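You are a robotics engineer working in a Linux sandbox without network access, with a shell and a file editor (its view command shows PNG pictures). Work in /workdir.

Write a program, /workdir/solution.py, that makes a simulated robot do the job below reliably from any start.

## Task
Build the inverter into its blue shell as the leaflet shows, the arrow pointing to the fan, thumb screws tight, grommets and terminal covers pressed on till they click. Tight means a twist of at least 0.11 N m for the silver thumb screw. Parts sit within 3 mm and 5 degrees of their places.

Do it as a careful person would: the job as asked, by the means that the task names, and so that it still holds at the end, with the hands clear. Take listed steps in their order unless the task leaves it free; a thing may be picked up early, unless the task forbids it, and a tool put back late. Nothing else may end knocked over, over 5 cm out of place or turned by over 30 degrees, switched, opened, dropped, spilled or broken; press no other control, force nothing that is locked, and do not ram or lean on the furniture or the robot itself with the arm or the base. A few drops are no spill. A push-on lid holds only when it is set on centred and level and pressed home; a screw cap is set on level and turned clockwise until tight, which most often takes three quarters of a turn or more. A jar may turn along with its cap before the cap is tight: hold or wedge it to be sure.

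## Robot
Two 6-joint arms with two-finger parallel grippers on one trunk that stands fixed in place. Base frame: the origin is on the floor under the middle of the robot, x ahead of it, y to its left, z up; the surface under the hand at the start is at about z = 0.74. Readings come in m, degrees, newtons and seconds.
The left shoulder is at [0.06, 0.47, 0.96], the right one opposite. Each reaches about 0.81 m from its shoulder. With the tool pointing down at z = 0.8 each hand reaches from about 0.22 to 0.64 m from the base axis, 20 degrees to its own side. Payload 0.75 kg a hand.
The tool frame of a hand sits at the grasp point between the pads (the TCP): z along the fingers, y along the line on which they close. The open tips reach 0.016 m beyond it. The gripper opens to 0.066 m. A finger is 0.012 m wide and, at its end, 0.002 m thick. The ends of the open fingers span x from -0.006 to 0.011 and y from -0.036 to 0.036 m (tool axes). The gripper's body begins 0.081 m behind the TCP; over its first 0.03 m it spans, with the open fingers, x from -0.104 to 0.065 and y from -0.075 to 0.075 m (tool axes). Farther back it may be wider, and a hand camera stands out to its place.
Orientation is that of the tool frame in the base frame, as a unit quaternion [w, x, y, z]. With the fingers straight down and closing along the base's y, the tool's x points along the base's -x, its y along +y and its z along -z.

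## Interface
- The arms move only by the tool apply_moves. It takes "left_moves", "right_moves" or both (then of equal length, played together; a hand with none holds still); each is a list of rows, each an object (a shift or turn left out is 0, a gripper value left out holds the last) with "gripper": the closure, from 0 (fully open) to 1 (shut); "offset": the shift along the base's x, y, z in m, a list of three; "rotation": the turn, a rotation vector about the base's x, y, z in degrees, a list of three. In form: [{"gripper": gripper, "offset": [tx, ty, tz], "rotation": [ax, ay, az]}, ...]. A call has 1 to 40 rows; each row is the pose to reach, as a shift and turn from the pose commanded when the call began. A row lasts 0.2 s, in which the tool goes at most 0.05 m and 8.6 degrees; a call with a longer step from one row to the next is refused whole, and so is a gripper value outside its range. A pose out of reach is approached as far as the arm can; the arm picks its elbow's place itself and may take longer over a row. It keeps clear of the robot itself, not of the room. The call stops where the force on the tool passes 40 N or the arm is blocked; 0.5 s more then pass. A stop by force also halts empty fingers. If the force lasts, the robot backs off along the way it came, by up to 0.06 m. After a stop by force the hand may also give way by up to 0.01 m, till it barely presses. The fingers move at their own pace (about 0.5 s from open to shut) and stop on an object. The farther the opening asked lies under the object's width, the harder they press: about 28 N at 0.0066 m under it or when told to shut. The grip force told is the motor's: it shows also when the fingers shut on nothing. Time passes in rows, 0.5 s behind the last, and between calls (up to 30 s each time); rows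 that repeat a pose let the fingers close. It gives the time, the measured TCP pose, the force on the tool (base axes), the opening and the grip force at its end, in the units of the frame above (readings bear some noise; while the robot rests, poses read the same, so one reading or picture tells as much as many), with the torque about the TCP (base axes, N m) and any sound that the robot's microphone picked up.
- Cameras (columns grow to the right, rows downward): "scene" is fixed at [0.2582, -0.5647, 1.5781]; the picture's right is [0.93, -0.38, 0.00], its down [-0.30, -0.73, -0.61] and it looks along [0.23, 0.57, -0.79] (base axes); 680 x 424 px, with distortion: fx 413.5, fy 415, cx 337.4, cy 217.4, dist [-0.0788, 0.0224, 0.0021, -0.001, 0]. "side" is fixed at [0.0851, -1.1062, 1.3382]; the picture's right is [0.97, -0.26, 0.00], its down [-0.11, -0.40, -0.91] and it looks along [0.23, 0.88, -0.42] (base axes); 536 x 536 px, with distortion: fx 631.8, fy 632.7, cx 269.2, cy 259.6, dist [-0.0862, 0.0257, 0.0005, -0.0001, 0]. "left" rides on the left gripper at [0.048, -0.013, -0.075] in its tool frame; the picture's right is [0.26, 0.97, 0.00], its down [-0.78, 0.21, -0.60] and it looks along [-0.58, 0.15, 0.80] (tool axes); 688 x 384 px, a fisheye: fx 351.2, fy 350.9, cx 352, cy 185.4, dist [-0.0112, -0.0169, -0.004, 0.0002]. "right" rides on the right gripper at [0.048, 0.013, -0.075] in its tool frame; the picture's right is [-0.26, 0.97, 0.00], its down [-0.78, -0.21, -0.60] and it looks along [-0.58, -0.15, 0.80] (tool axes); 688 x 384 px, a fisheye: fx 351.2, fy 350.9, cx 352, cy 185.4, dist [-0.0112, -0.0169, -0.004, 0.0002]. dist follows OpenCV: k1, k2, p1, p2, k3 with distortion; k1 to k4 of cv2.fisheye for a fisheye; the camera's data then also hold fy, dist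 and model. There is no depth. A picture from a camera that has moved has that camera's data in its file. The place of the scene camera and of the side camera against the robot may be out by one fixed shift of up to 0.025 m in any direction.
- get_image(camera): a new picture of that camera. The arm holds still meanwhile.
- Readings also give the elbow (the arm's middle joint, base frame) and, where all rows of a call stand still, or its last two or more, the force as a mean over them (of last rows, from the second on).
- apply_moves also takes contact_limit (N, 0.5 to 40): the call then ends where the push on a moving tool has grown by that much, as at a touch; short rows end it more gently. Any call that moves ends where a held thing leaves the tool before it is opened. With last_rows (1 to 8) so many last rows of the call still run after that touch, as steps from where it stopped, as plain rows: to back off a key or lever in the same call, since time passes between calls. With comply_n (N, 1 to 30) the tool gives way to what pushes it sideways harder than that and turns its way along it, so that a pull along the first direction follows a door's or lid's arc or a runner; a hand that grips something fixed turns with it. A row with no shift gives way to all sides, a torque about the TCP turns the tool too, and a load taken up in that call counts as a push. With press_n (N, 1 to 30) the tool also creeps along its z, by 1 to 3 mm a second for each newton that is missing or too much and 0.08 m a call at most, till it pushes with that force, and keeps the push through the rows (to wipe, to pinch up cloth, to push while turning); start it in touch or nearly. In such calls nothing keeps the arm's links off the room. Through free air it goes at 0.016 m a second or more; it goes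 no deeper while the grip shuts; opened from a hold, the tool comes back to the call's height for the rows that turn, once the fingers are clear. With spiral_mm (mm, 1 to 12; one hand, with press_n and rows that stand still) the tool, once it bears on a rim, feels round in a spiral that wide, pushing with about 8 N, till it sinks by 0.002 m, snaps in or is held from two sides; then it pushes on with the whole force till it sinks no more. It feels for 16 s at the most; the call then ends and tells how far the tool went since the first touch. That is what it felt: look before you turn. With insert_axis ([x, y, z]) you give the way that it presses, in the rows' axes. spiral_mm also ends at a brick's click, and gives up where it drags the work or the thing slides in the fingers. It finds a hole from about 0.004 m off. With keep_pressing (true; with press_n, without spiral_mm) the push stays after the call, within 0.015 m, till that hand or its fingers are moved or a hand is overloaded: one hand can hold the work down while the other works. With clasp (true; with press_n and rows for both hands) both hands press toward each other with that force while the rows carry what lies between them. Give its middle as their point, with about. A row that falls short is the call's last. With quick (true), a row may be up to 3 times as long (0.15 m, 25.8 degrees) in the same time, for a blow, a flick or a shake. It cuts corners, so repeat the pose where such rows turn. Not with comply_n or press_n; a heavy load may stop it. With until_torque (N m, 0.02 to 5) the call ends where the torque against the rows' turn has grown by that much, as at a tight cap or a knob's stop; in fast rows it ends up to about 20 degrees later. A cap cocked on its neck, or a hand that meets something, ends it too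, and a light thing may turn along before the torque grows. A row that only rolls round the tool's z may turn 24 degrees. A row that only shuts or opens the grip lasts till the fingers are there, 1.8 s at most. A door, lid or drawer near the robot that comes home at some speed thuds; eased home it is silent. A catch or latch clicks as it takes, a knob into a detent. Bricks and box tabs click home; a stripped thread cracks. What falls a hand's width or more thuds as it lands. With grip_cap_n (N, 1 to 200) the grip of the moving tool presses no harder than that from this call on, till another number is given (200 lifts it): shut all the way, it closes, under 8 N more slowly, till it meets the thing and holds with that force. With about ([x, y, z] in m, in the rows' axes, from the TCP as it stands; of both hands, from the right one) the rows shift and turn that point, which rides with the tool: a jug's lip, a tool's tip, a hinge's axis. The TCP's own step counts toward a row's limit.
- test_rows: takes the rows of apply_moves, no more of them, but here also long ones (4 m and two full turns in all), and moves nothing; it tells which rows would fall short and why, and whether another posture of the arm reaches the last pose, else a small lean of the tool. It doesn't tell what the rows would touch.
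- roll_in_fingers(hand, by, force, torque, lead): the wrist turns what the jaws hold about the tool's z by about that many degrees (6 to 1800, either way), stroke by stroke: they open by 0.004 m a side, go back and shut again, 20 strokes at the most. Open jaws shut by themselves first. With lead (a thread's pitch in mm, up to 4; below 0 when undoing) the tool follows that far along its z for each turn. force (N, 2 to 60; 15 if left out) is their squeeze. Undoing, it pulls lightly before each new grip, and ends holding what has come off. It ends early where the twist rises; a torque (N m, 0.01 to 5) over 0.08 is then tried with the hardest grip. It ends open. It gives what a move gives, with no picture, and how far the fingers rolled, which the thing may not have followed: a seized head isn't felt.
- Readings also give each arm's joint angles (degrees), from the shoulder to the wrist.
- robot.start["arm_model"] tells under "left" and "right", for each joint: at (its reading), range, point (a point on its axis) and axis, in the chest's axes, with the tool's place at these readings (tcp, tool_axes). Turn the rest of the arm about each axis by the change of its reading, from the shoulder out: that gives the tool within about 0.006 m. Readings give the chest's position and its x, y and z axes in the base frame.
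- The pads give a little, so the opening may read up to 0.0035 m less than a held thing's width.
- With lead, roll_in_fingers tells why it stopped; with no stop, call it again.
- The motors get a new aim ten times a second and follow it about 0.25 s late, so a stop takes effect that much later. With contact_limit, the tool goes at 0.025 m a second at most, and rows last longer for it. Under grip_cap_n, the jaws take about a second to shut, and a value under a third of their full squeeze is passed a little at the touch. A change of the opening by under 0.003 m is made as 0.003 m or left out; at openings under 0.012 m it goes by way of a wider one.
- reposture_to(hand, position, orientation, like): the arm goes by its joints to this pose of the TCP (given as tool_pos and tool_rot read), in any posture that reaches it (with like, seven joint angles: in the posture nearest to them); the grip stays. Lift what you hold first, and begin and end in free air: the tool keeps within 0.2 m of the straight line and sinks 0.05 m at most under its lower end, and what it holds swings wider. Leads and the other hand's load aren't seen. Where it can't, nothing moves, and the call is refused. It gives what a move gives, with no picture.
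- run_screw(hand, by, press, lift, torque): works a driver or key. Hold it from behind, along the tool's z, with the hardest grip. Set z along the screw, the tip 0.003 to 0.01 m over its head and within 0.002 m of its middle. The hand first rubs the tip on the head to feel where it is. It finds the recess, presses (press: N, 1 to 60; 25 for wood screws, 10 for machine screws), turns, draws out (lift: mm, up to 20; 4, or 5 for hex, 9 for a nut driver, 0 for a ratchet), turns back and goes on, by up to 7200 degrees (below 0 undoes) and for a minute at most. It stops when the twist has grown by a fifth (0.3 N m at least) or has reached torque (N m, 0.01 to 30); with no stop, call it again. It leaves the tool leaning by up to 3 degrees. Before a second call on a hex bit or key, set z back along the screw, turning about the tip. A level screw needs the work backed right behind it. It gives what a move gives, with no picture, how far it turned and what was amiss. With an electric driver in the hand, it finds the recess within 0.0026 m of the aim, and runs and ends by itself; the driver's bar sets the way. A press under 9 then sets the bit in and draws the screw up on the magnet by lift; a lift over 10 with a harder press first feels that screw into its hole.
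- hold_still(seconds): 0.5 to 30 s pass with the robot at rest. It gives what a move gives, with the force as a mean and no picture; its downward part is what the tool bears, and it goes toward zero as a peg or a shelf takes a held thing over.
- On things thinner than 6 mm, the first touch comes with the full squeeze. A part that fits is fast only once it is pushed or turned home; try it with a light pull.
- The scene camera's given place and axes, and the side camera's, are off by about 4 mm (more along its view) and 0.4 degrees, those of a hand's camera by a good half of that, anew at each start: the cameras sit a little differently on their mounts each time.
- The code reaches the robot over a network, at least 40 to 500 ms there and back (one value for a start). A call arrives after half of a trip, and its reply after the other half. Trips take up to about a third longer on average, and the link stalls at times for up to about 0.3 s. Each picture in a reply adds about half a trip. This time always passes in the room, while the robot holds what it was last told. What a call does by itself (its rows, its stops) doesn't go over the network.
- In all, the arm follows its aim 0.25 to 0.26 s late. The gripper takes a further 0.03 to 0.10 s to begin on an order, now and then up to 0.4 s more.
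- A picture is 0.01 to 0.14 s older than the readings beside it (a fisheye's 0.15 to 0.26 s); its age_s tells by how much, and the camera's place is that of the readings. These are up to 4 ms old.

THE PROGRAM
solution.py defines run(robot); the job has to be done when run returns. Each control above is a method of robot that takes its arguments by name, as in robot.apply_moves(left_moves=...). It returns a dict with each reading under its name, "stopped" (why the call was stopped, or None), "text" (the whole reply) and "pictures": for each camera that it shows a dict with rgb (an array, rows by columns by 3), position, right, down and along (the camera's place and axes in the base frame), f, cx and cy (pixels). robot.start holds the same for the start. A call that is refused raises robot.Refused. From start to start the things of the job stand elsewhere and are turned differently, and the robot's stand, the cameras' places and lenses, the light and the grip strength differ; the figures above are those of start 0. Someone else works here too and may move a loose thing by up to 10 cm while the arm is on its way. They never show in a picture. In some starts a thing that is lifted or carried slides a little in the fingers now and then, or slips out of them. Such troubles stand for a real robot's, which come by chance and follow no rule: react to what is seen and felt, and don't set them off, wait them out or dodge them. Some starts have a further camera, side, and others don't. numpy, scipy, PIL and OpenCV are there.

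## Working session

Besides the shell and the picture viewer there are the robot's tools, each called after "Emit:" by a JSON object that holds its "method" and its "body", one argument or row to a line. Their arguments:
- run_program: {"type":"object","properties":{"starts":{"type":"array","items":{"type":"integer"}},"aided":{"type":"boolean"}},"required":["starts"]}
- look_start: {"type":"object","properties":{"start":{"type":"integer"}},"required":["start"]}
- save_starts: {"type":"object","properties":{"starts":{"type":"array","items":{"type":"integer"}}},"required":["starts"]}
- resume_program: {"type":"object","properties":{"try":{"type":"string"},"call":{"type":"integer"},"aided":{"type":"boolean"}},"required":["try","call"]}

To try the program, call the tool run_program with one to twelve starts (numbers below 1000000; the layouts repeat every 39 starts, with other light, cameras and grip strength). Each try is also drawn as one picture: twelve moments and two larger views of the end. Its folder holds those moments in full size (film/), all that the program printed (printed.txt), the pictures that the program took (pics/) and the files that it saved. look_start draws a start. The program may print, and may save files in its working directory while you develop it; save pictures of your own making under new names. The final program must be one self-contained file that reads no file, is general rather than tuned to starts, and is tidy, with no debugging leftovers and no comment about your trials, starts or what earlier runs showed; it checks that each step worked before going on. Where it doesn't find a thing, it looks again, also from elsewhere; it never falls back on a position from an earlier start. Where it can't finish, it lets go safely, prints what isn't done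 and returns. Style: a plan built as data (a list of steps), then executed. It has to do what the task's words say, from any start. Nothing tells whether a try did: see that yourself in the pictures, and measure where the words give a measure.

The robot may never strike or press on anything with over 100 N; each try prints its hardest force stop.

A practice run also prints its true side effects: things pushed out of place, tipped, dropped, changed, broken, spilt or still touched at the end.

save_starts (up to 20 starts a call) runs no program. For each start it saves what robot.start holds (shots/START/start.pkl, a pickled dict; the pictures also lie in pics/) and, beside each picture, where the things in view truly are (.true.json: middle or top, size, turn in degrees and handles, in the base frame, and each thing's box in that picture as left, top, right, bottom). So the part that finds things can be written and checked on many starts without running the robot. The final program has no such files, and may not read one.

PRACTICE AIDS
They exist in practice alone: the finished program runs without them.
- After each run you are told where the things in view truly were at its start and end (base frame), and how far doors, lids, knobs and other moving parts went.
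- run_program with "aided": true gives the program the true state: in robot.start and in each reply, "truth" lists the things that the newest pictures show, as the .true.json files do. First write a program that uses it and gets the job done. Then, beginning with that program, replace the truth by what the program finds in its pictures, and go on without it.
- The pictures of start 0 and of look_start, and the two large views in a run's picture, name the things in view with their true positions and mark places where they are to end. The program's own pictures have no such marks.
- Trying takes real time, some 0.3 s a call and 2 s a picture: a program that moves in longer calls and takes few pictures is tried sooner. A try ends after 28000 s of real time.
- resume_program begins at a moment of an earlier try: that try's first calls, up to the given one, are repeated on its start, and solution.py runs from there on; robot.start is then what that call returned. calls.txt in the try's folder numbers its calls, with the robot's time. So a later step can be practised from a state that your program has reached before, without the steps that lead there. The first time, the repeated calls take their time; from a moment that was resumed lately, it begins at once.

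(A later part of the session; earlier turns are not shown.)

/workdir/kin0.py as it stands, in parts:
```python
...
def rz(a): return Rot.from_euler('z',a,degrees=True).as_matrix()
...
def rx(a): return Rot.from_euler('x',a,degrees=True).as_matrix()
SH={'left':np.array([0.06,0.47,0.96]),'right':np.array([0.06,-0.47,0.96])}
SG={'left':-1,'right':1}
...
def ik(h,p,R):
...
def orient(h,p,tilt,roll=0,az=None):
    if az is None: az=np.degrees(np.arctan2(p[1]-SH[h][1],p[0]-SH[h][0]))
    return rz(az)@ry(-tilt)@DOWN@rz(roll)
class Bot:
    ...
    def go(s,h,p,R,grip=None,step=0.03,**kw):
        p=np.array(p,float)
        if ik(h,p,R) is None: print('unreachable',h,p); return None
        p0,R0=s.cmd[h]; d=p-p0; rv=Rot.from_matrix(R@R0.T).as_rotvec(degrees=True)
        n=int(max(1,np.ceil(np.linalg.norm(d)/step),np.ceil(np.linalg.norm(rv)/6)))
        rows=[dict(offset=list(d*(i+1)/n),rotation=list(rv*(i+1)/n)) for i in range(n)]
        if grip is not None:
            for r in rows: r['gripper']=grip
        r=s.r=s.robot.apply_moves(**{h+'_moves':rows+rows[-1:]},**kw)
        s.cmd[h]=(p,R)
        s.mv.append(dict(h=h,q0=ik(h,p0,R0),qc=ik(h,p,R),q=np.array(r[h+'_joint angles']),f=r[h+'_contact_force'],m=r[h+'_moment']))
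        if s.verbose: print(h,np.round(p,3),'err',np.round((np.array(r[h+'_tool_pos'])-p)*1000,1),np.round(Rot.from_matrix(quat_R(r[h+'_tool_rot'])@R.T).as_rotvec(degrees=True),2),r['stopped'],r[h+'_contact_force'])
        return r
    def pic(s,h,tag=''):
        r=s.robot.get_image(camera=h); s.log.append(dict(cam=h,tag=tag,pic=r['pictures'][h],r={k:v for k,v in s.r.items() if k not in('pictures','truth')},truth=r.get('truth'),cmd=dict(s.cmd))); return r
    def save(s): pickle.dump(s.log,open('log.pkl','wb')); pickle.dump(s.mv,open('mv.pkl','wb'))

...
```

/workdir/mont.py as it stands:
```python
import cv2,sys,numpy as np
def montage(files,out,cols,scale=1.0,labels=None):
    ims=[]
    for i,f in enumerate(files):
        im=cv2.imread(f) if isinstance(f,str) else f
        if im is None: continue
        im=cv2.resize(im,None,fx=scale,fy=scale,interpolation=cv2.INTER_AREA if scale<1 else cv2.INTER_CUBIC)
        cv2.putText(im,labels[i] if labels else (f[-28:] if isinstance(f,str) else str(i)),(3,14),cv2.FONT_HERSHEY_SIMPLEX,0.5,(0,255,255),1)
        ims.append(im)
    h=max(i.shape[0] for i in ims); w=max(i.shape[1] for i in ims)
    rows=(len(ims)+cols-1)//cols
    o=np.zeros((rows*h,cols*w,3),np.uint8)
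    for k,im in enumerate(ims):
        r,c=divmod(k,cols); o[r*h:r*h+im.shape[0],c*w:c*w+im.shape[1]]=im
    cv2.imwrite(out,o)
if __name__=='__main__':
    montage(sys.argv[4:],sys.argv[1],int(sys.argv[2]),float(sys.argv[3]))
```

View /workdir/v/a.png

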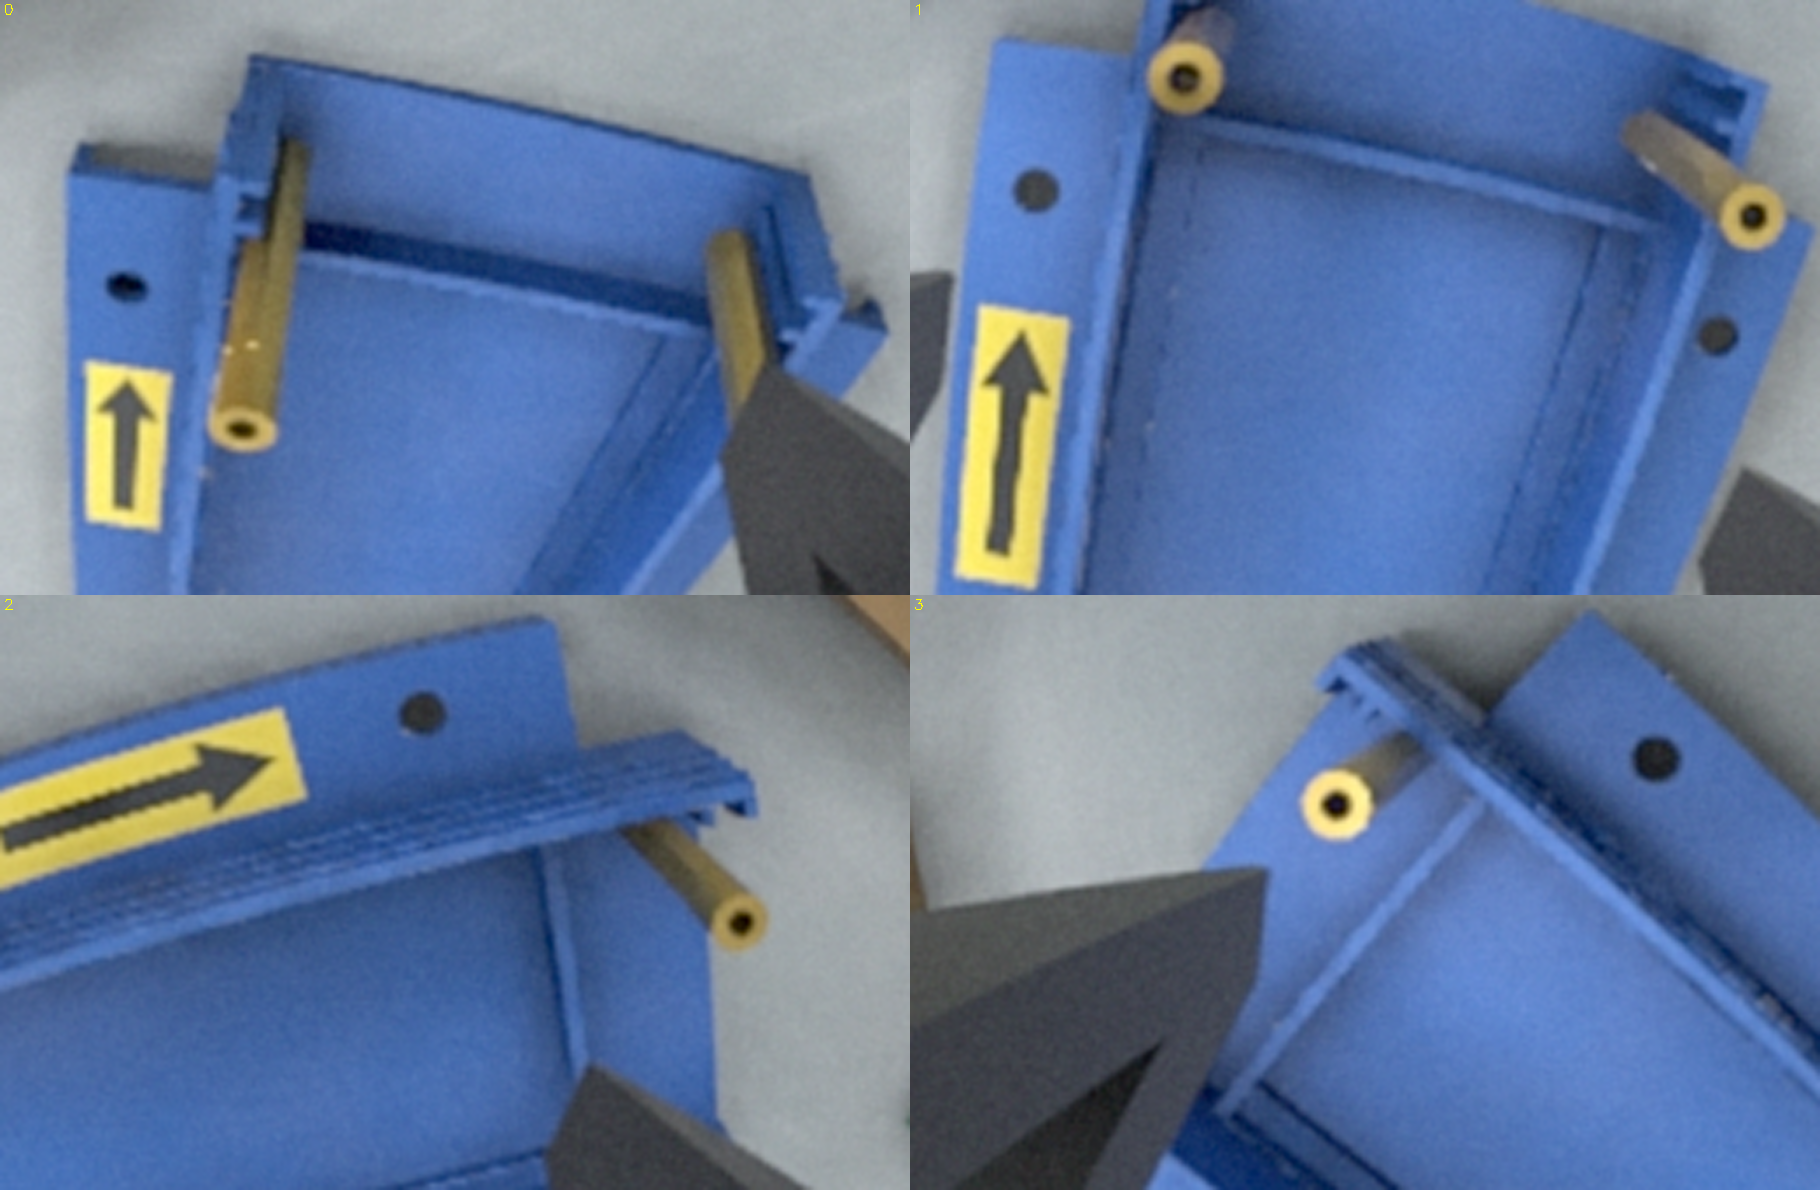

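```bash
cd /workdir; cat > src/a_geom.py <<'E'
import itertools
from collections import namedtuple
from functools import cached_property

import cv2
import numpy as np
from scipy.spatial import ConvexHull
from scipy.spatial.transform import Rotation

MM = 0.001
TABLE = 0.74
X, Y, Z = np.eye(3)


# ---------------------------------------------------------------- poses (4 x 4 matrices)

def pose(p=(0, 0, 0), R=None):
    T = np.eye(4)
    T[:3, 3] = p
    if R is not None:
        T[:3, :3] = R
    return T


def shift(x=0.0, y=0.0, z=0.0):
    return pose((x, y, z))


def turn(axis, degrees):
    a = np.radians(degrees)
    K = skew(axis)
    return pose(R=np.eye(3) + np.sin(a) * K + (1 - np.cos(a)) * K @ K)


def skew(v):
    return np.array([[0, -v[2], v[1]], [v[2], 0, -v[0]], [-v[1], v[0], 0]], float)


def inv(T):
    return pose(-T[:3, :3].T @ T[:3, 3], T[:3, :3].T)


def apply(T, points):
    return np.asarray(points, float) @ T[:3, :3].T + T[:3, 3]


def twist(T):
    """A pose as six numbers: its shift and its rotation vector (radians)."""
    return np.r_[T[:3, 3], cv2.Rodrigues(np.ascontiguousarray(T[:3, :3]))[0].ravel()]


def untwist(v):
    return pose(v[:3], cv2.Rodrigues(np.array(v[3:], float))[0])


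def unit(v):
    return v / (np.linalg.norm(v, axis=-1, keepdims=True) + 1e-12)


def norm(v):
    return float(np.linalg.norm(v))


def angle_between(a, b):
    return float(np.degrees(np.arccos(np.clip(unit(a) @ unit(b), -1, 1))))


def gap_between(A, B):
    """How far apart two poses are, in metres and degrees."""
    v = twist(inv(A) @ B)
    return norm(v[:3]), np.degrees(norm(v[3:]))


def heading(v):
    return float(np.degrees(np.arctan2(v[1], v[0])))


def wrap(degrees):
    return (degrees + 180.0) % 360.0 - 180.0


def flat(x, y, yaw=0.0, z=TABLE):
    return shift(x, y, z) @ turn(Z, yaw)


def blend(A, B, t):
    """The pose a fraction t of the way from A to B."""
    return A @ untwist(t * twist(inv(A) @ B))
E
cat > src/b_model.py <<'E'


# ---------------------------------------------------------------- shapes of things

class Solid:
    """A convex piece of one paint. Edges flatter than `crease` show only in outline."""

    def __init__(self, corners, paint, crease=35, drawn=True):
        self.corners = np.array(corners, float) * MM
        self.paint, self.drawn = paint, drawn
        hull = ConvexHull(self.corners)
        eq = hull.equations
        self.planes = eq[np.unique(eq.round(6), axis=0, return_index=True)[1]]
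        self.edges = []
        for i, (face, around) in enumerate(zip(hull.simplices, hull.neighbors)):
            for k, j in enumerate(around):
                bend = eq[i, :3] @ eq[j, :3]
                if j > i and bend < 0.99999:
                    a, b = self.corners[np.delete(face, k)]
                    self.edges.append((a, b, eq[i, :3], eq[j, :3], bend < np.cos(np.radians(crease))))


def box(x, y, z, paint, **more):
    return Solid(list(itertools.product(x, y, z)), paint, **more)


def lathe(centre, profile, paint, axis=2, sides=24, **more):
    """A turned piece: `profile` lists (place along the axis, radius) in mm."""
    a = np.arange(sides) * 2 * np.pi / sides
    rings = [np.c_[r * np.cos(a), r * np.sin(a), np.full(sides, h)] for h, r in profile]
    return Solid(np.roll(np.vstack(rings), axis + 1, axis=1) + centre, paint, **more)


class Shape:
    """A thing made of solids, with points sampled along its edges."""

    def __init__(self, solids, spacing=2.0):
        self.solids, self.spacing = solids, spacing * MM
        self.planes = np.vstack([s.planes for s in solids])
        self.first = np.cumsum([0] + [len(s.planes) for s in solids[:-1]])
        self.paints = np.array([s.paint for s in solids] + [""])
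        self.corners = np.vstack([s.corners for s in solids])

    def depth(self, points):
        """Roughly the distance of each point from the shape; below zero inside it."""
        d = points @ self.planes[:, :3].T + self.planes[:, 3]
        return np.maximum.reduceat(d, self.first, axis=1).min(axis=1)

    def cast(self, eye, rays):
        """For each ray from the eye: how far it gets, and the solid that stops it (-1 for none)."""
        height = (self.planes[:, :3] @ eye + self.planes[:, 3]).astype(np.float32)
        slope = rays.astype(np.float32) @ self.planes[:, :3].T.astype(np.float32)
        slope[np.abs(slope) < 1e-9] = 1e-9
        t = -height / slope
        enter = np.maximum.reduceat(np.where(slope < 0, t, 0), self.first, axis=1)
        leave = np.minimum.reduceat(np.where(slope > 0, t, np.inf), self.first, axis=1)
        enter[enter >= leave] = np.inf
        far = enter.min(axis=1)
        return far, np.where(np.isfinite(far), enter.argmin(axis=1), -1)

    @cached_property
    def samples(self):
        rows = []
        for k, solid in enumerate(self.solids):
            for a, b, n1, n2, sharp in solid.edges if solid.drawn else ():
                count = max(1, round(norm(b - a) / self.spacing))
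                for t in (np.arange(count) + 0.5) / count:
                    rows.append(np.r_[a + t * (b - a), unit(b - a), n1, n2, sharp, k])
        return np.array(rows)

    def outline(self, eye):
        """The edge samples that can be seen from the eye: their rows in `samples`."""
        s = self.samples
        rays = s[:, :3] - eye
        front1, front2 = (rays * s[:, 6:9]).sum(1) < 0, (rays * s[:, 9:12]).sum(1) < 0
        index = np.flatnonzero(np.where(s[:, 12] > 0, front1 | front2, front1 ^ front2))
        length = np.linalg.norm(rays[index], axis=1)
        return index[self.cast(eye, rays[index] / length[:, None])[0] > length - 0.3 * MM]
E
cat > src/c_view.py <<'E'


# ---------------------------------------------------------------- pictures

class View:
    """A picture with its lens; `T` is the camera's pose in the base frame."""

    def __init__(self, picture, T=None):
        self.rgb = picture["rgb"]
        self.f = np.array([picture["f"], picture.get("fy", picture["f"])])
        self.c = np.array([picture["cx"], picture["cy"]])
        self.dist = np.array(picture.get("dist", np.zeros(5)), float)
        self.fisheye = picture.get("model") == "fisheye"
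        self.size = np.array(self.rgb.shape[1::-1])
        axes = np.c_[picture["right"], picture["down"], picture["along"]]
        self.T = pose(picture["position"], Rotation.from_matrix(axes).as_matrix()) if T is None else T
        self.clear = np.ones(self.rgb.shape[:2], np.uint8)

    def pixels(self, P):
        """Where points given in the camera's frame fall in the picture."""
        k = self.dist
        if self.fisheye:
            r = np.hypot(P[..., 0], P[..., 1]) + 1e-12
            t = np.arctan2(r, P[..., 2])
            u = np.minimum(t, 1.25) ** 2
            bent = t * (1 + u * (k[0] + u * (k[1] + u * (k[2] + u * k[3]))))
            return P[..., :2] * (bent / r)[..., None] * self.f + self.c
        x, y = np.moveaxis(P[..., :2] / np.maximum(P[..., 2:], 1e-3), -1, 0)
        u = np.minimum(x * x + y * y, 1.5)
        g = 1 + u * (k[0] + u * (k[1] + u * k[4]))
        bent = np.stack([x * g + 2 * k[2] * x * y + k[3] * (u + 2 * x * x),
                         y * g + 2 * k[3] * x * y + k[2] * (u + 2 * y * y)], -1)
        return bent * self.f + self.c

    def rays(self, uv):
        """Unit rays in the camera's frame through pixels."""
        K = np.array([[self.f[0], 0, self.c[0]], [0, self.f[1], self.c[1]], [0, 0, 1]])
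        undo = cv2.fisheye.undistortPoints if self.fisheye else cv2.undistortPoints
        xy = undo(np.array(uv, float).reshape(-1, 1, 2), K, self.dist).reshape(-1, 2)
        return unit(np.c_[xy, np.ones(len(xy))])

    def project(self, points):
        return self.pixels(apply(inv(self.T), points))

    def on_level(self, uv, z):
        """Where the rays through pixels meet the level z."""
        rays = self.rays(uv) @ self.T[:3, :3].T
        return self.T[:3, 3] + rays * ((z - self.T[2, 3]) / np.minimum(rays[:, 2:], -1e-3))
E
cat > dev.py <<'E'
import pickle,glob,json,os,sys,time
for _f in sorted(glob.glob('/workdir/src/[a-h]_*.py')): exec(compile(open(_f).read(),_f,'exec'))
from mont import montage
np.set_printoptions(linewidth=200,precision=2,suppress=True)
def load(run): return pickle.load(open(glob.glob(f'/workdir/runs/{run}*/log.pkl')[0],'rb'))
def overlay(view,items,scale=2,crop=None,gamma=0.75):
    im=(255*(view.rgb[:,:,::-1]/255.)**gamma).astype(np.uint8)
    im=cv2.resize(im,None,fx=scale,fy=scale,interpolation=cv2.INTER_CUBIC)
    cols=[(0,0,255),(0,255,0),(255,0,255),(0,255,255),(255,255,0)]
    for k,(shape,T) in enumerate(items):
        Tc=inv(view.T)@T
        idx=shape.outline(inv(Tc)[:3,3]); P=apply(Tc,shape.samples[idx,:3]); uv=view.pixels(P)
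        for u,v in (uv+.5)*scale-.5:
            if -5<u<1e4 and -5<v<1e4: cv2.circle(im,(int(round(u)),int(round(v))),0 if scale<2.5 else 1,cols[k%5],-1)
    if crop is not None:
        x0,y0,x1,y1=[int(c*scale) for c in crop]; im=im[y0:y1,x0:x1]
    return np.ascontiguousarray(im)
def grid(im,x0,y0,scale,step=20):
    im=im.copy()
    for x in range((x0//step+1)*step,x0+int(im.shape[1]/scale),step):
        X_=int((x-x0+.5)*scale); cv2.line(im,(X_,0),(X_,6),(0,255,255),1); cv2.putText(im,str(x),(X_-12,30),0,0.35,(0,255,255),1)
        for y in range((y0//step+1)*step,y0+int(im.shape[0]/scale),step):
            cv2.circle(im,(X_,int((y-y0+.5)*scale)),1,(0,255,255),-1)
    for y in range((y0//step+1)*step,y0+int(im.shape[0]/scale),step):
        Y_=int((y-y0+.5)*scale); cv2.putText(im,str(y),(2,Y_+4),0,0.35,(0,255,255),1)
    return im
E
cat > t1.py <<'E'
from dev import *
L=load('005')
S=flat(0.477,0.053,-45)
# blobs: post tops / holes -> triangulate roughly with read poses
for i in range(6):
    v=View(L[i]['pic']); rgb=v.rgb.astype(int)
    m=((rgb[...,0]-rgb[...,2]>60)&(rgb[...,1]>130)).astype(np.uint8)
    n,lab,st,ce=cv2.connectedComponentsWithStats(m)
    print(i,[(ce[k].round(1).tolist(),int(st[k,4]),(apply(inv(S),v.on_level(ce[k],0.799))[0,:2]*1000).round().tolist()) for k in range(1,n) if st[k,4]>25])
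E
python3 t1.py
```

```text
0 [([308.0, 16.2], 82, [-104.0, -48.0]), ([470.0, 61.2], 132, [-105.0, 28.0]), ([257.9, 127.4], 1292, [-44.0, -61.0]), ([377.6, 348.2], 38, [151.0, 65.0])]
1 [([262.1, 59.0], 221, [-99.0, 31.0]), ([639.3, 141.6], 53, [75.0, 162.0]), ([285.0, 221.4], 385, [-31.0, -36.0])]
2 [([255.6, 55.8], 207, [-99.0, 31.0]), ([635.1, 138.4], 48, [77.0, 162.0]), ([280.4, 217.8], 384, [-30.0, -36.0])]
3 [([335.1, 58.5], 1664, [-24.0, -86.0]), ([664.9, 176.9], 516, [-240.0, 35.0]), ([609.8, 165.0], 74, [-173.0, 8.0])]
4 [([347.2, 56.4], 1610, [-23.0, -87.0]), ([667.9, 177.5], 511, [-239.0, 34.0]), ([614.2, 165.1], 78, [-172.0, 8.0]), ([167.3, 279.1], 34, [163.0, 36.0])]
5 [([285.2, 156.9], 698, [-87.0, -52.0]), ([319.0, 152.3], 84, [-97.0, -36.0])]
```

```bash
cd /workdir; cat > t1.py <<'E'
from dev import *
from scipy.optimize import least_squares
L=load('005'); S=flat(0.477,0.053,-45)
def c(o,x,y): return (o[0]+(x+.5)/3.5-.5,o[1]+(y+.5)/3.5-.5)
obs=[]
o=(250,30)
for n,x,y in [('p--',243,428),('h--',126,286),('l0',86,360),('l1',172,373),('l2',160,531),('l3',87,521),('f--',69,172),('b--',250,55),('b-+',808,175),('w-+',842,300),('f-+',887,331),('w--',218,178)]: obs.append((5,n,c(o,x,y)))
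o=(230,0)
for n,x,y in [('p--',275,77),('p-+',842,216),('h--',126,191),('h-+',807,336),('l0',70,304),('l1',161,317),('l2',125,590),('l3',46,577),('f--',85,38),('w-+',858,86),('f-+',905,229)]: obs.append((0,n,c(o,x,y)))
o=(300,0)
for n,x,y in [('h--',423,118),('p--',740,327),('l0',285,113),('l1',307,202),('f--',553,28),('w--',755,190)]: obs.append((3,n,c(o,x,y)))
o=(140,0)
for n,x,y in [('p-+',427,209),('h-+',746,164),('f-+',681,17)]: obs.append((1,n,c(o,x,y)))
obs+=[(0,'p+-',(268,308)),(0,'p++',(363.5,319)),(0,'h+-',(248,230.5)),(0,'h++',(397,252)),(1,'p+-',(425,327)),(3,'p++',(218,270)),(5,'p+-',(302,277)),(5,'p++',(376.5,280)),(5,'h+-',(282,214))]
P0=dict(px=104,py=35,hx=75,hy=60,fz=9,fx=95,wy=46,wz=30,lx0=-50,lx1=0,ly0=-68,ly1=-52,pz=59,fy=72)
def pt(n,d):
    if n[0]=='l': return [(d['lx0'],d['ly0'],d['fz']),(d['lx0'],d['ly1'],d['fz']),(d['lx1'],d['ly1'],d['fz']),(d['lx1'],d['ly0'],d['fz'])][int(n[1])]
    sx,sy=[1 if a=='+' else -1 for a in n[1:]]
    x,y,z={'p':(d['px'],d['py'],d['pz']),'h':(d['hx'],d['hy'],d['fz']),'f':(d['fx'],d['fy'],d['fz']),'b':(118,d['wy'],0),'w':(118,d['wy'],d['wz'])}[n[0]]
    return (sx*x,sy*y,z)
ids=[0,1,3,5]; V={i:View(L[i]['pic']) for i in ids}
def tool(i): 
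    r=L[i]['r'];q=r['left_tool_rot']; return pose(r['left_tool_pos'],Rotation.from_quat(q[1:]+q[:1]).as_matrix())
def cam(i,x): return V[i].T@untwist(x[6*ids.index(i):][:6])
def res(x):
    d=dict(zip(P0,x[24:])); r=[]
    for i,n,uv in obs: r+=list(V[i].pixels(apply(inv(cam(i,x))@S,np.array(pt(n,d))*MM))-uv)
    return np.r_[r,(d['pz']-59)*2,(d['fy']-72)*2]
s=least_squares(res,np.r_[np.zeros(24),list(P0.values())],loss='soft_l1')
print({k:round(v,1) for k,v in zip(P0,s.x[24:])},np.abs(s.fun).mean(),np.abs(s.fun).max())
for i in ids:
    Tt=cam(i,s.x)@inv(V[i].T)@tool(i)
    print(i,(Tt[:3,3]-tool(i)[:3,3])*1000,np.degrees(twist(Tt@inv(tool(i)))[3:]),L[i]['r']['left_joint angles'])
pickle.dump({i:cam(i,s.x) for i in ids},open('c0.pkl','wb'))
E
python3 t1.py
```

```text
{'px': np.float64(101.5), 'py': np.float64(37.6), 'hx': np.float64(70.3), 'hy': np.float64(61.6), 'fz': np.float64(8.7), 'fx': np.float64(95.2), 'wy': np.float64(46.0), 'wz': np.float64(29.8), 'lx0': np.float64(-48.3), 'lx1': np.float64(9.3), 'ly0': np.float64(-68.6), 'ly1': np.float64(-52.2), 'pz': np.float64(58.6), 'fy': np.float64(72.2)} 0.37438336939237604 5.063812448138037
0 [ 5.75  1.16 -1.79] [ 3.09 -0.75 -2.07] [46.9, 35.7, 0.0, 72.3, 1.1, 72.3, 1.7]
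1 [ 3.53  0.62 -0.15] [ 3.28  0.35 -2.  ] [38.4, 42.2, 0.0, 61.2, 1.0, 78.7, -66.7]
3 [ 6.1   5.7  -0.39] [ 1.98 -0.96 -1.74] [52.7, 50.3, 0.0, 46.5, 0.0, 83.4, 67.6]
5 [ 3.85 -3.95 -3.41] [ 3.12 -0.52 -3.38] [49.1, 14.3, 0.0, 119.4, -2.0, 22.8, 5.4]
```

```bash
cd /workdir; python3 mont.py v/a.png 4 0.72 shots/{1,3,5,7,9,10,12,14,17,22,30,34}/pics/000_left.png shots/{1,3,5,7,9,10,12,14}/pics/000_right.png; python3 - <<'E'
import pickle
for s in range(0,39,4):
    d=pickle.load(open(f'/workdir/shots/{s}/start.pkl','rb'))
    print(s,[(c,p['rgb'].shape[:2],p['f'],p['cx'],p['cy'],p['model']) for c,p in d['pictures'].items() if c!='side'])
E
```

```text
0 [('scene', (424, 680), 413.5, 337.4, 217.4, 'radial'), ('right', (384, 688), 351.2, 352.0, 185.4, 'fisheye'), ('left', (384, 688), 351.2, 352.0, 185.4, 'fisheye')]
4 [('scene', (424, 680), 473.3, 337.4, 217.4, 'radial'), ('right', (384, 688), 351.2, 352.0, 185.4, 'fisheye'), ('left', (384, 688), 351.2, 352.0, 185.4, 'fisheye')]
8 [('scene', (424, 680), 452.9, 337.4, 217.4, 'radial'), ('right', (384, 688), 351.2, 352.0, 185.4, 'fisheye'), ('left', (384, 688), 351.2, 352.0, 185.4, 'fisheye')]
12 [('scene', (424, 680), 533.8, 337.4, 217.4, 'radial'), ('right', (384, 688), 351.2, 352.0, 185.4, 'fisheye'), ('left', (384, 688), 351.2, 352.0, 185.4, 'fisheye')]
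16 [('scene', (424, 680), 476.6, 337.4, 217.4, 'radial'), ('right', (384, 688), 351.2, 352.0, 185.4, 'fisheye'), ('left', (384, 688), 351.2, 352.0, 185.4, 'fisheye')]
20 [('scene', (424, 680), 533.8, 337.4, 217.4, 'radial'), ('right', (384, 688), 351.2, 352.0, 185.4, 'fisheye'), ('left', (384, 688), 351.2, 352.0, 185.4, 'fisheye')]
24 [('scene', (424, 680), 459.7, 337.4, 217.4, 'radial'), ('right', (384, 688), 351.2, 352.0, 185.4, 'fisheye'), ('left', (384, 688), 351.2, 352.0, 185.4, 'fisheye')]
28 [('scene', (424, 680), 438.6, 337.4, 217.4, 'radial'), ('right', (384, 688), 351.2, 352.0, 185.4, 'fisheye'), ('left', (384, 688), 351.2, 352.0, 185.4, 'fisheye')]
32 [('scene', (424, 680), 533.8, 337.4, 217.4, 'radial'), ('right', (384, 688), 351.2, 352.0, 185.4, 'fisheye'), ('left', (384, 688), 351.2, 352.0, 185.4, 'fisheye')]
36 [('scene', (424, 680), 437.8, 337.4, 217.4, 'radial'), ('right', (384, 688), 351.2, 352.0, 185.4, 'fisheye'), ('left', (384, 688), 351.2, 352.0, 185.4, 'fisheye')]
```

View /workdir/v/a.png

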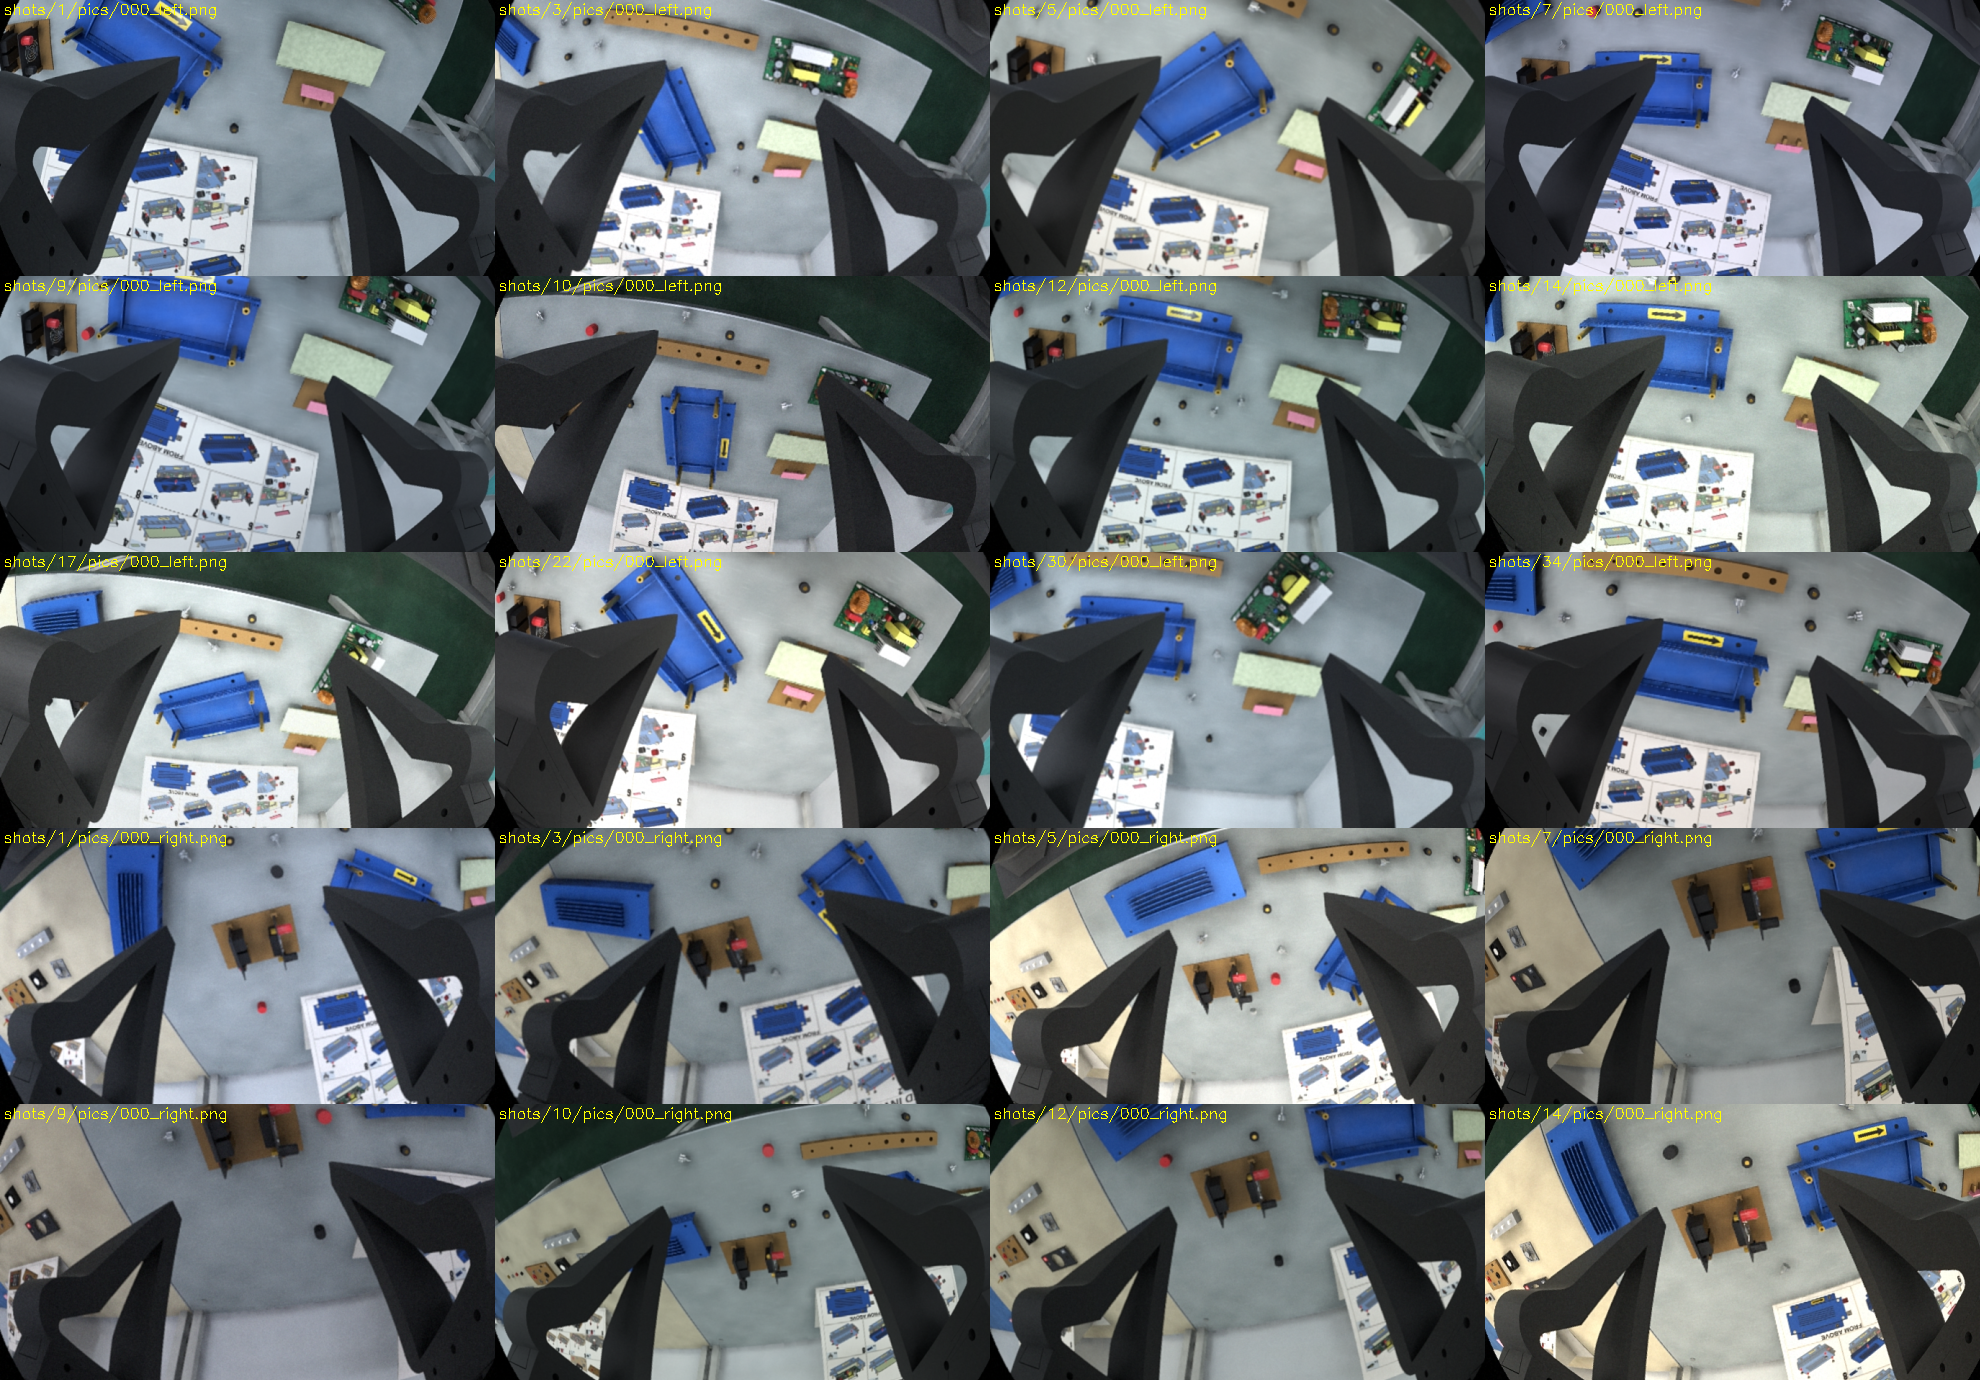

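```bash
cd /workdir; cat > solution.py <<'E'
import sys; sys.path.insert(0,'/workdir')
from kin0 import *
def run(robot):
    b=Bot(robot); rng=np.random.default_rng(int(robot.start['left_tool_pos'][0]*1e4))
    T=robot.start['truth']
    c0=np.array([t for t in T if 'lower' in t['name']][0]['centre'])
    def rep(h,p,R,q):
        qq=Rot.from_matrix(R).as_quat(); q0=np.array(b.r[h+'_joint angles'])
        try: r=b.r=robot.reposture_to(hand=h,position=list(p),orientation=[qq[3],*qq[:3]],like=list(q))
        except robot.Refused as e: print('refused',e); return False
        b.cmd[h]=(p,R); b.mv.append(dict(h=h,q0=q0,qc=q,q=np.array(r[h+'_joint angles']),f=r[h+'_contact_force'],t=r['time'])); return True
    park={h:np.array([0.33,-SG[h]*0.42,1.03]) for h in SH}
    for h in SH: b.go(h,park[h],orient(h,park[h],0))
    for h in SH:
        p=np.array([0.62,-SG[h]*0.45,0.88]) if h=='left' else np.array([0.62,-0.42,0.88])
        b.go(h,p,orient(h,p,10,0))
        for g in (0,0.25,0.5,0.75,1):
            b.r=robot.apply_moves(**{h+'_moves':[dict(gripper=g)]*3}); b.pic(h,'finger')
        b.go(h,park[h],orient(h,park[h],0))
        n=0
        while n<36:
            cam=np.array([.048,-.013 if h=='left' else .013,-.075])
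            c=c0+rng.uniform(-.03,.03,3)*[1,1,0]
            R=orient(h,c,rng.uniform(-10,45),0)@rx(rng.uniform(-25,25))@rz(rng.uniform(-150,150))
            al=R@np.array([-.4,.15 if h=='left' else -.15,.9])
            p=c-al*rng.uniform(0.17,0.33)-R@cam
            q=ik(h,p,R)
            if q is None or p[2]<0.87 or p[0]>0.6 or q[5]<15 or abs(q[4])>100: continue
            if rep(h,p,R,q): b.pic(h,'shell')
            n+=1
        rep(h,park[h],orient(h,park[h],0),ik(h,park[h],orient(h,park[h],0)))
    b.save()
E
```

```text
(no output)
```

Emit:
{"method": "run_program", "body": {
  "starts": [8,15,22],
  "aided": true
}}

```text
start 8: the program ran to its end; ended at 247 s after 172 calls; force stops 0; side effects: none; picture: runs/007_start8/film.png
truly, at the start (base frame, m): blue lower shell middle [0.46, 0.02, 0.769], turned -90.0 degrees; pale green insulating liner middle [0.475, 0.295, 0.758], turned -90.0 degrees; tested circuit board middle [0.36, 0.331, 0.764], turned -172.0 degrees; pink thermal pad middle [0.56, 0.295, 0.758], turned -90.0 degrees; blue finned upper shell middle [0.325, -0.26, 0.761], turned -113.0 degrees; black fan end middle [0.52, -0.199, 0.771], turned 180.0 degrees; black outlet end middle [0.52, -0.27, 0.77], turned 0.0 degrees; black rubber grommet middle [0.272, -0.01, 0.749], turned -24.0 degrees; silver thumb screw middle [0.352, -0.08, 0.747], turned -71.0 degrees; black rubber grommet middle [0.454, 0.173, 0.749], turned 124.0 degrees; silver thumb screw middle [0.56, -0.021, 0.747], turned 27.0 degrees; black rubber grommet middle [0.243, 0.244, 0.749], turned 69.0 degrees; silver thumb screw middle [0.448, -0.35, 0.747], turned 26.0 degrees; black rubber grommet middle [0.345, 0.176, 0.749], turned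 -70.0 degrees; silver thumb screw middle [0.257, 0.167, 0.747], turned -178.0 degrees; black terminal cover middle [0.526, -0.131, 0.749], turned -79.0 degrees
truly, at the end (base frame, m): blue lower shell middle [0.46, 0.02, 0.769], turned -90.0 degrees; pale green insulating liner middle [0.475, 0.295, 0.758], turned -90.0 degrees; tested circuit board middle [0.36, 0.331, 0.764], turned -172.0 degrees; pink thermal pad middle [0.56, 0.295, 0.758], turned -90.0 degrees; blue finned upper shell middle [0.325, -0.26, 0.761], turned -113.0 degrees; black fan end middle [0.52, -0.199, 0.771], turned 180.0 degrees; black outlet end middle [0.52, -0.27, 0.77], turned 0.0 degrees; black rubber grommet middle [0.272, -0.01, 0.749], turned -24.0 degrees; silver thumb screw middle [0.352, -0.08, 0.747], turned -71.0 degrees; black rubber grommet middle [0.454, 0.173, 0.749], turned 124.0 degrees; silver thumb screw middle [0.56, -0.021, 0.747], turned 27.0 degrees; black rubber grommet middle [0.243, 0.244, 0.749], turned 69.0 degrees; silver thumb screw middle [0.448, -0.35, 0.747], turned 26.0 degrees; black rubber grommet middle [0.345, 0.176, 0.749], turned -70.0 degrees; silver thumb screw middle [0.257, 0.167, 0.747], turned -178.0 degrees; black terminal cover middle [0.526, -0.131, 0.749], turned -79.0 degrees

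start 15: the program ran to its end; ended at 201 s after 172 calls; force stops 0; side effects: none; picture: runs/007_start15/film.png
truly, at the start (base frame, m): blue lower shell middle [0.446, 0.021, 0.769], turned -25.0 degrees; pale green insulating liner middle [0.425, 0.245, 0.758], turned -90.0 degrees; tested circuit board middle [0.298, 0.286, 0.764], turned -30.0 degrees; pink thermal pad middle [0.495, 0.244, 0.751], turned -87.0 degrees; blue finned upper shell middle [0.292, -0.337, 0.761], turned -89.0 degrees; black fan end middle [0.47, -0.249, 0.771], turned 180.0 degrees; black outlet end middle [0.47, -0.32, 0.77], turned 0.0 degrees; black rubber grommet middle [0.26, 0.137, 0.749], turned -95.0 degrees; silver thumb screw middle [0.44, -0.13, 0.747], turned -149.0 degrees; black rubber grommet middle [0.509, 0.163, 0.749], turned 0.0 degrees; silver thumb screw middle [0.31, -0.173, 0.747], turned 19.0 degrees; black rubber grommet middle [0.232, -0.007, 0.749], turned -72.0 degrees; silver thumb screw middle [0.333, -0.122, 0.747], turned 154.0 degrees; black rubber grommet middle [0.499, -0.168, 0.749], turned -122.0 degrees; silver thumb screw middle [0.202, -0.091, 0.747], turned 177.0 degrees; black terminal cover middle [0.556, -0.233, 0.749], turned -91.0 degrees
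truly, at the end (base frame, m): blue lower shell middle [0.446, 0.021, 0.769], turned -25.0 degrees; pale green insulating liner middle [0.425, 0.245, 0.758], turned -90.0 degrees; tested circuit board middle [0.298, 0.286, 0.764], turned -30.0 degrees; pink thermal pad middle [0.495, 0.244, 0.751], turned -87.0 degrees; blue finned upper shell middle [0.292, -0.337, 0.761], turned -89.0 degrees; black fan end middle [0.47, -0.249, 0.771], turned 180.0 degrees; black outlet end middle [0.47, -0.32, 0.77], turned 0.0 degrees; black rubber grommet middle [0.26, 0.137, 0.749], turned -95.0 degrees; silver thumb screw middle [0.44, -0.13, 0.747], turned -149.0 degrees; black rubber grommet middle [0.509, 0.163, 0.749], turned 0.0 degrees; silver thumb screw middle [0.31, -0.173, 0.747], turned 19.0 degrees; black rubber grommet middle [0.232, -0.007, 0.749], turned -72.0 degrees; silver thumb screw middle [0.333, -0.122, 0.747], turned 154.0 degrees; black rubber grommet middle [0.499, -0.168, 0.749], turned -122.0 degrees; silver thumb screw middle [0.202, -0.091, 0.747], turned 177.0 degrees; black terminal cover middle [0.556, -0.233, 0.749], turned -91.0 degrees

start 22: the program ran to its end; ended at 201 s after 172 calls; force stops 0; side effects: none; picture: runs/007_start22/film.png
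truly, at the start (base frame, m): blue lower shell middle [0.485, 0.052, 0.769], turned -133.0 degrees; pale green insulating liner middle [0.475, 0.295, 0.758], turned -90.0 degrees; tested circuit board middle [0.354, 0.369, 0.764], turned -1.0 degrees; pink thermal pad middle [0.539, 0.291, 0.745], turned -94.0 degrees; blue finned upper shell middle [0.312, -0.266, 0.761], turned 83.0 degrees; black fan end middle [0.52, -0.199, 0.771], turned 180.0 degrees; black outlet end middle [0.52, -0.27, 0.77], turned 0.0 degrees; black rubber grommet middle [0.266, -0.097, 0.749], turned -88.0 degrees; silver thumb screw middle [0.244, -0.004, 0.747], turned -9.0 degrees; black rubber grommet middle [0.353, 0.213, 0.749], turned -99.0 degrees; silver thumb screw middle [0.516, -0.127, 0.747], turned 85.0 degrees; black rubber grommet middle [0.28, 0.174, 0.749], turned 106.0 degrees; silver thumb screw middle [0.418, -0.235, 0.747], turned 41.0 degrees; black rubber grommet middle [0.268, 0.13, 0.749], turned 125.0 degrees; silver thumb screw middle [0.453, -0.311, 0.747], turned 95.0 degrees; black terminal cover middle [0.585, -0.411, 0.749], turned 153.0 degrees
truly, at the end (base frame, m): blue lower shell middle [0.485, 0.052, 0.769], turned -133.0 degrees; pale green insulating liner middle [0.475, 0.295, 0.758], turned -90.0 degrees; tested circuit board middle [0.354, 0.369, 0.764], turned -1.0 degrees; pink thermal pad middle [0.539, 0.291, 0.745], turned -94.0 degrees; blue finned upper shell middle [0.312, -0.266, 0.761], turned 83.0 degrees; black fan end middle [0.52, -0.199, 0.771], turned 180.0 degrees; black outlet end middle [0.52, -0.27, 0.77], turned 0.0 degrees; black rubber grommet middle [0.266, -0.097, 0.749], turned -88.0 degrees; silver thumb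 screw middle [0.244, -0.004, 0.747], turned -9.0 degrees; black rubber grommet middle [0.353, 0.213, 0.749], turned -99.0 degrees; silver thumb screw middle [0.516, -0.127, 0.747], turned 85.0 degrees; black rubber grommet middle [0.28, 0.174, 0.749], turned 106.0 degrees; silver thumb screw middle [0.418, -0.235, 0.747], turned 41.0 degrees; black rubber grommet middle [0.268, 0.13, 0.749], turned 125.0 degrees; silver thumb screw middle [0.453, -0.311, 0.747], turned 95.0 degrees; black terminal cover middle [0.585, -0.411, 0.749], turned 153.0 degrees
```

```bash
cd /workdir; cat runs/007_start8/printed.txt | head -5; python3 - <<'E'
from dev import *
L=load('007_start15')
print([(l['r']['left_finger_gap'],l['r']['left_grasp_force']) for l in L[:5]])
def g(i,box=(0,0,688,384),s=1.4):
    im=L[i]['pic']['rgb'][box[1]:box[3],box[0]:box[2],::-1]; im=cv2.GaussianBlur(im,(0,0),0.7)
    im=(255*(im/255.)**0.5).astype(np.uint8)
    return grid(cv2.resize(im,None,fx=s,fy=s,interpolation=cv2.INTER_CUBIC),box[0],box[1],s,50)
montage([g(0),g(2),g(3),g(4)],'v/a.png',2,1)
E
```

```text
[(0.0659, 0.0), (0.0499, 0.0), (0.0331, 0.0), (0.0172, 0.1), (0.0, 25.9)]
```

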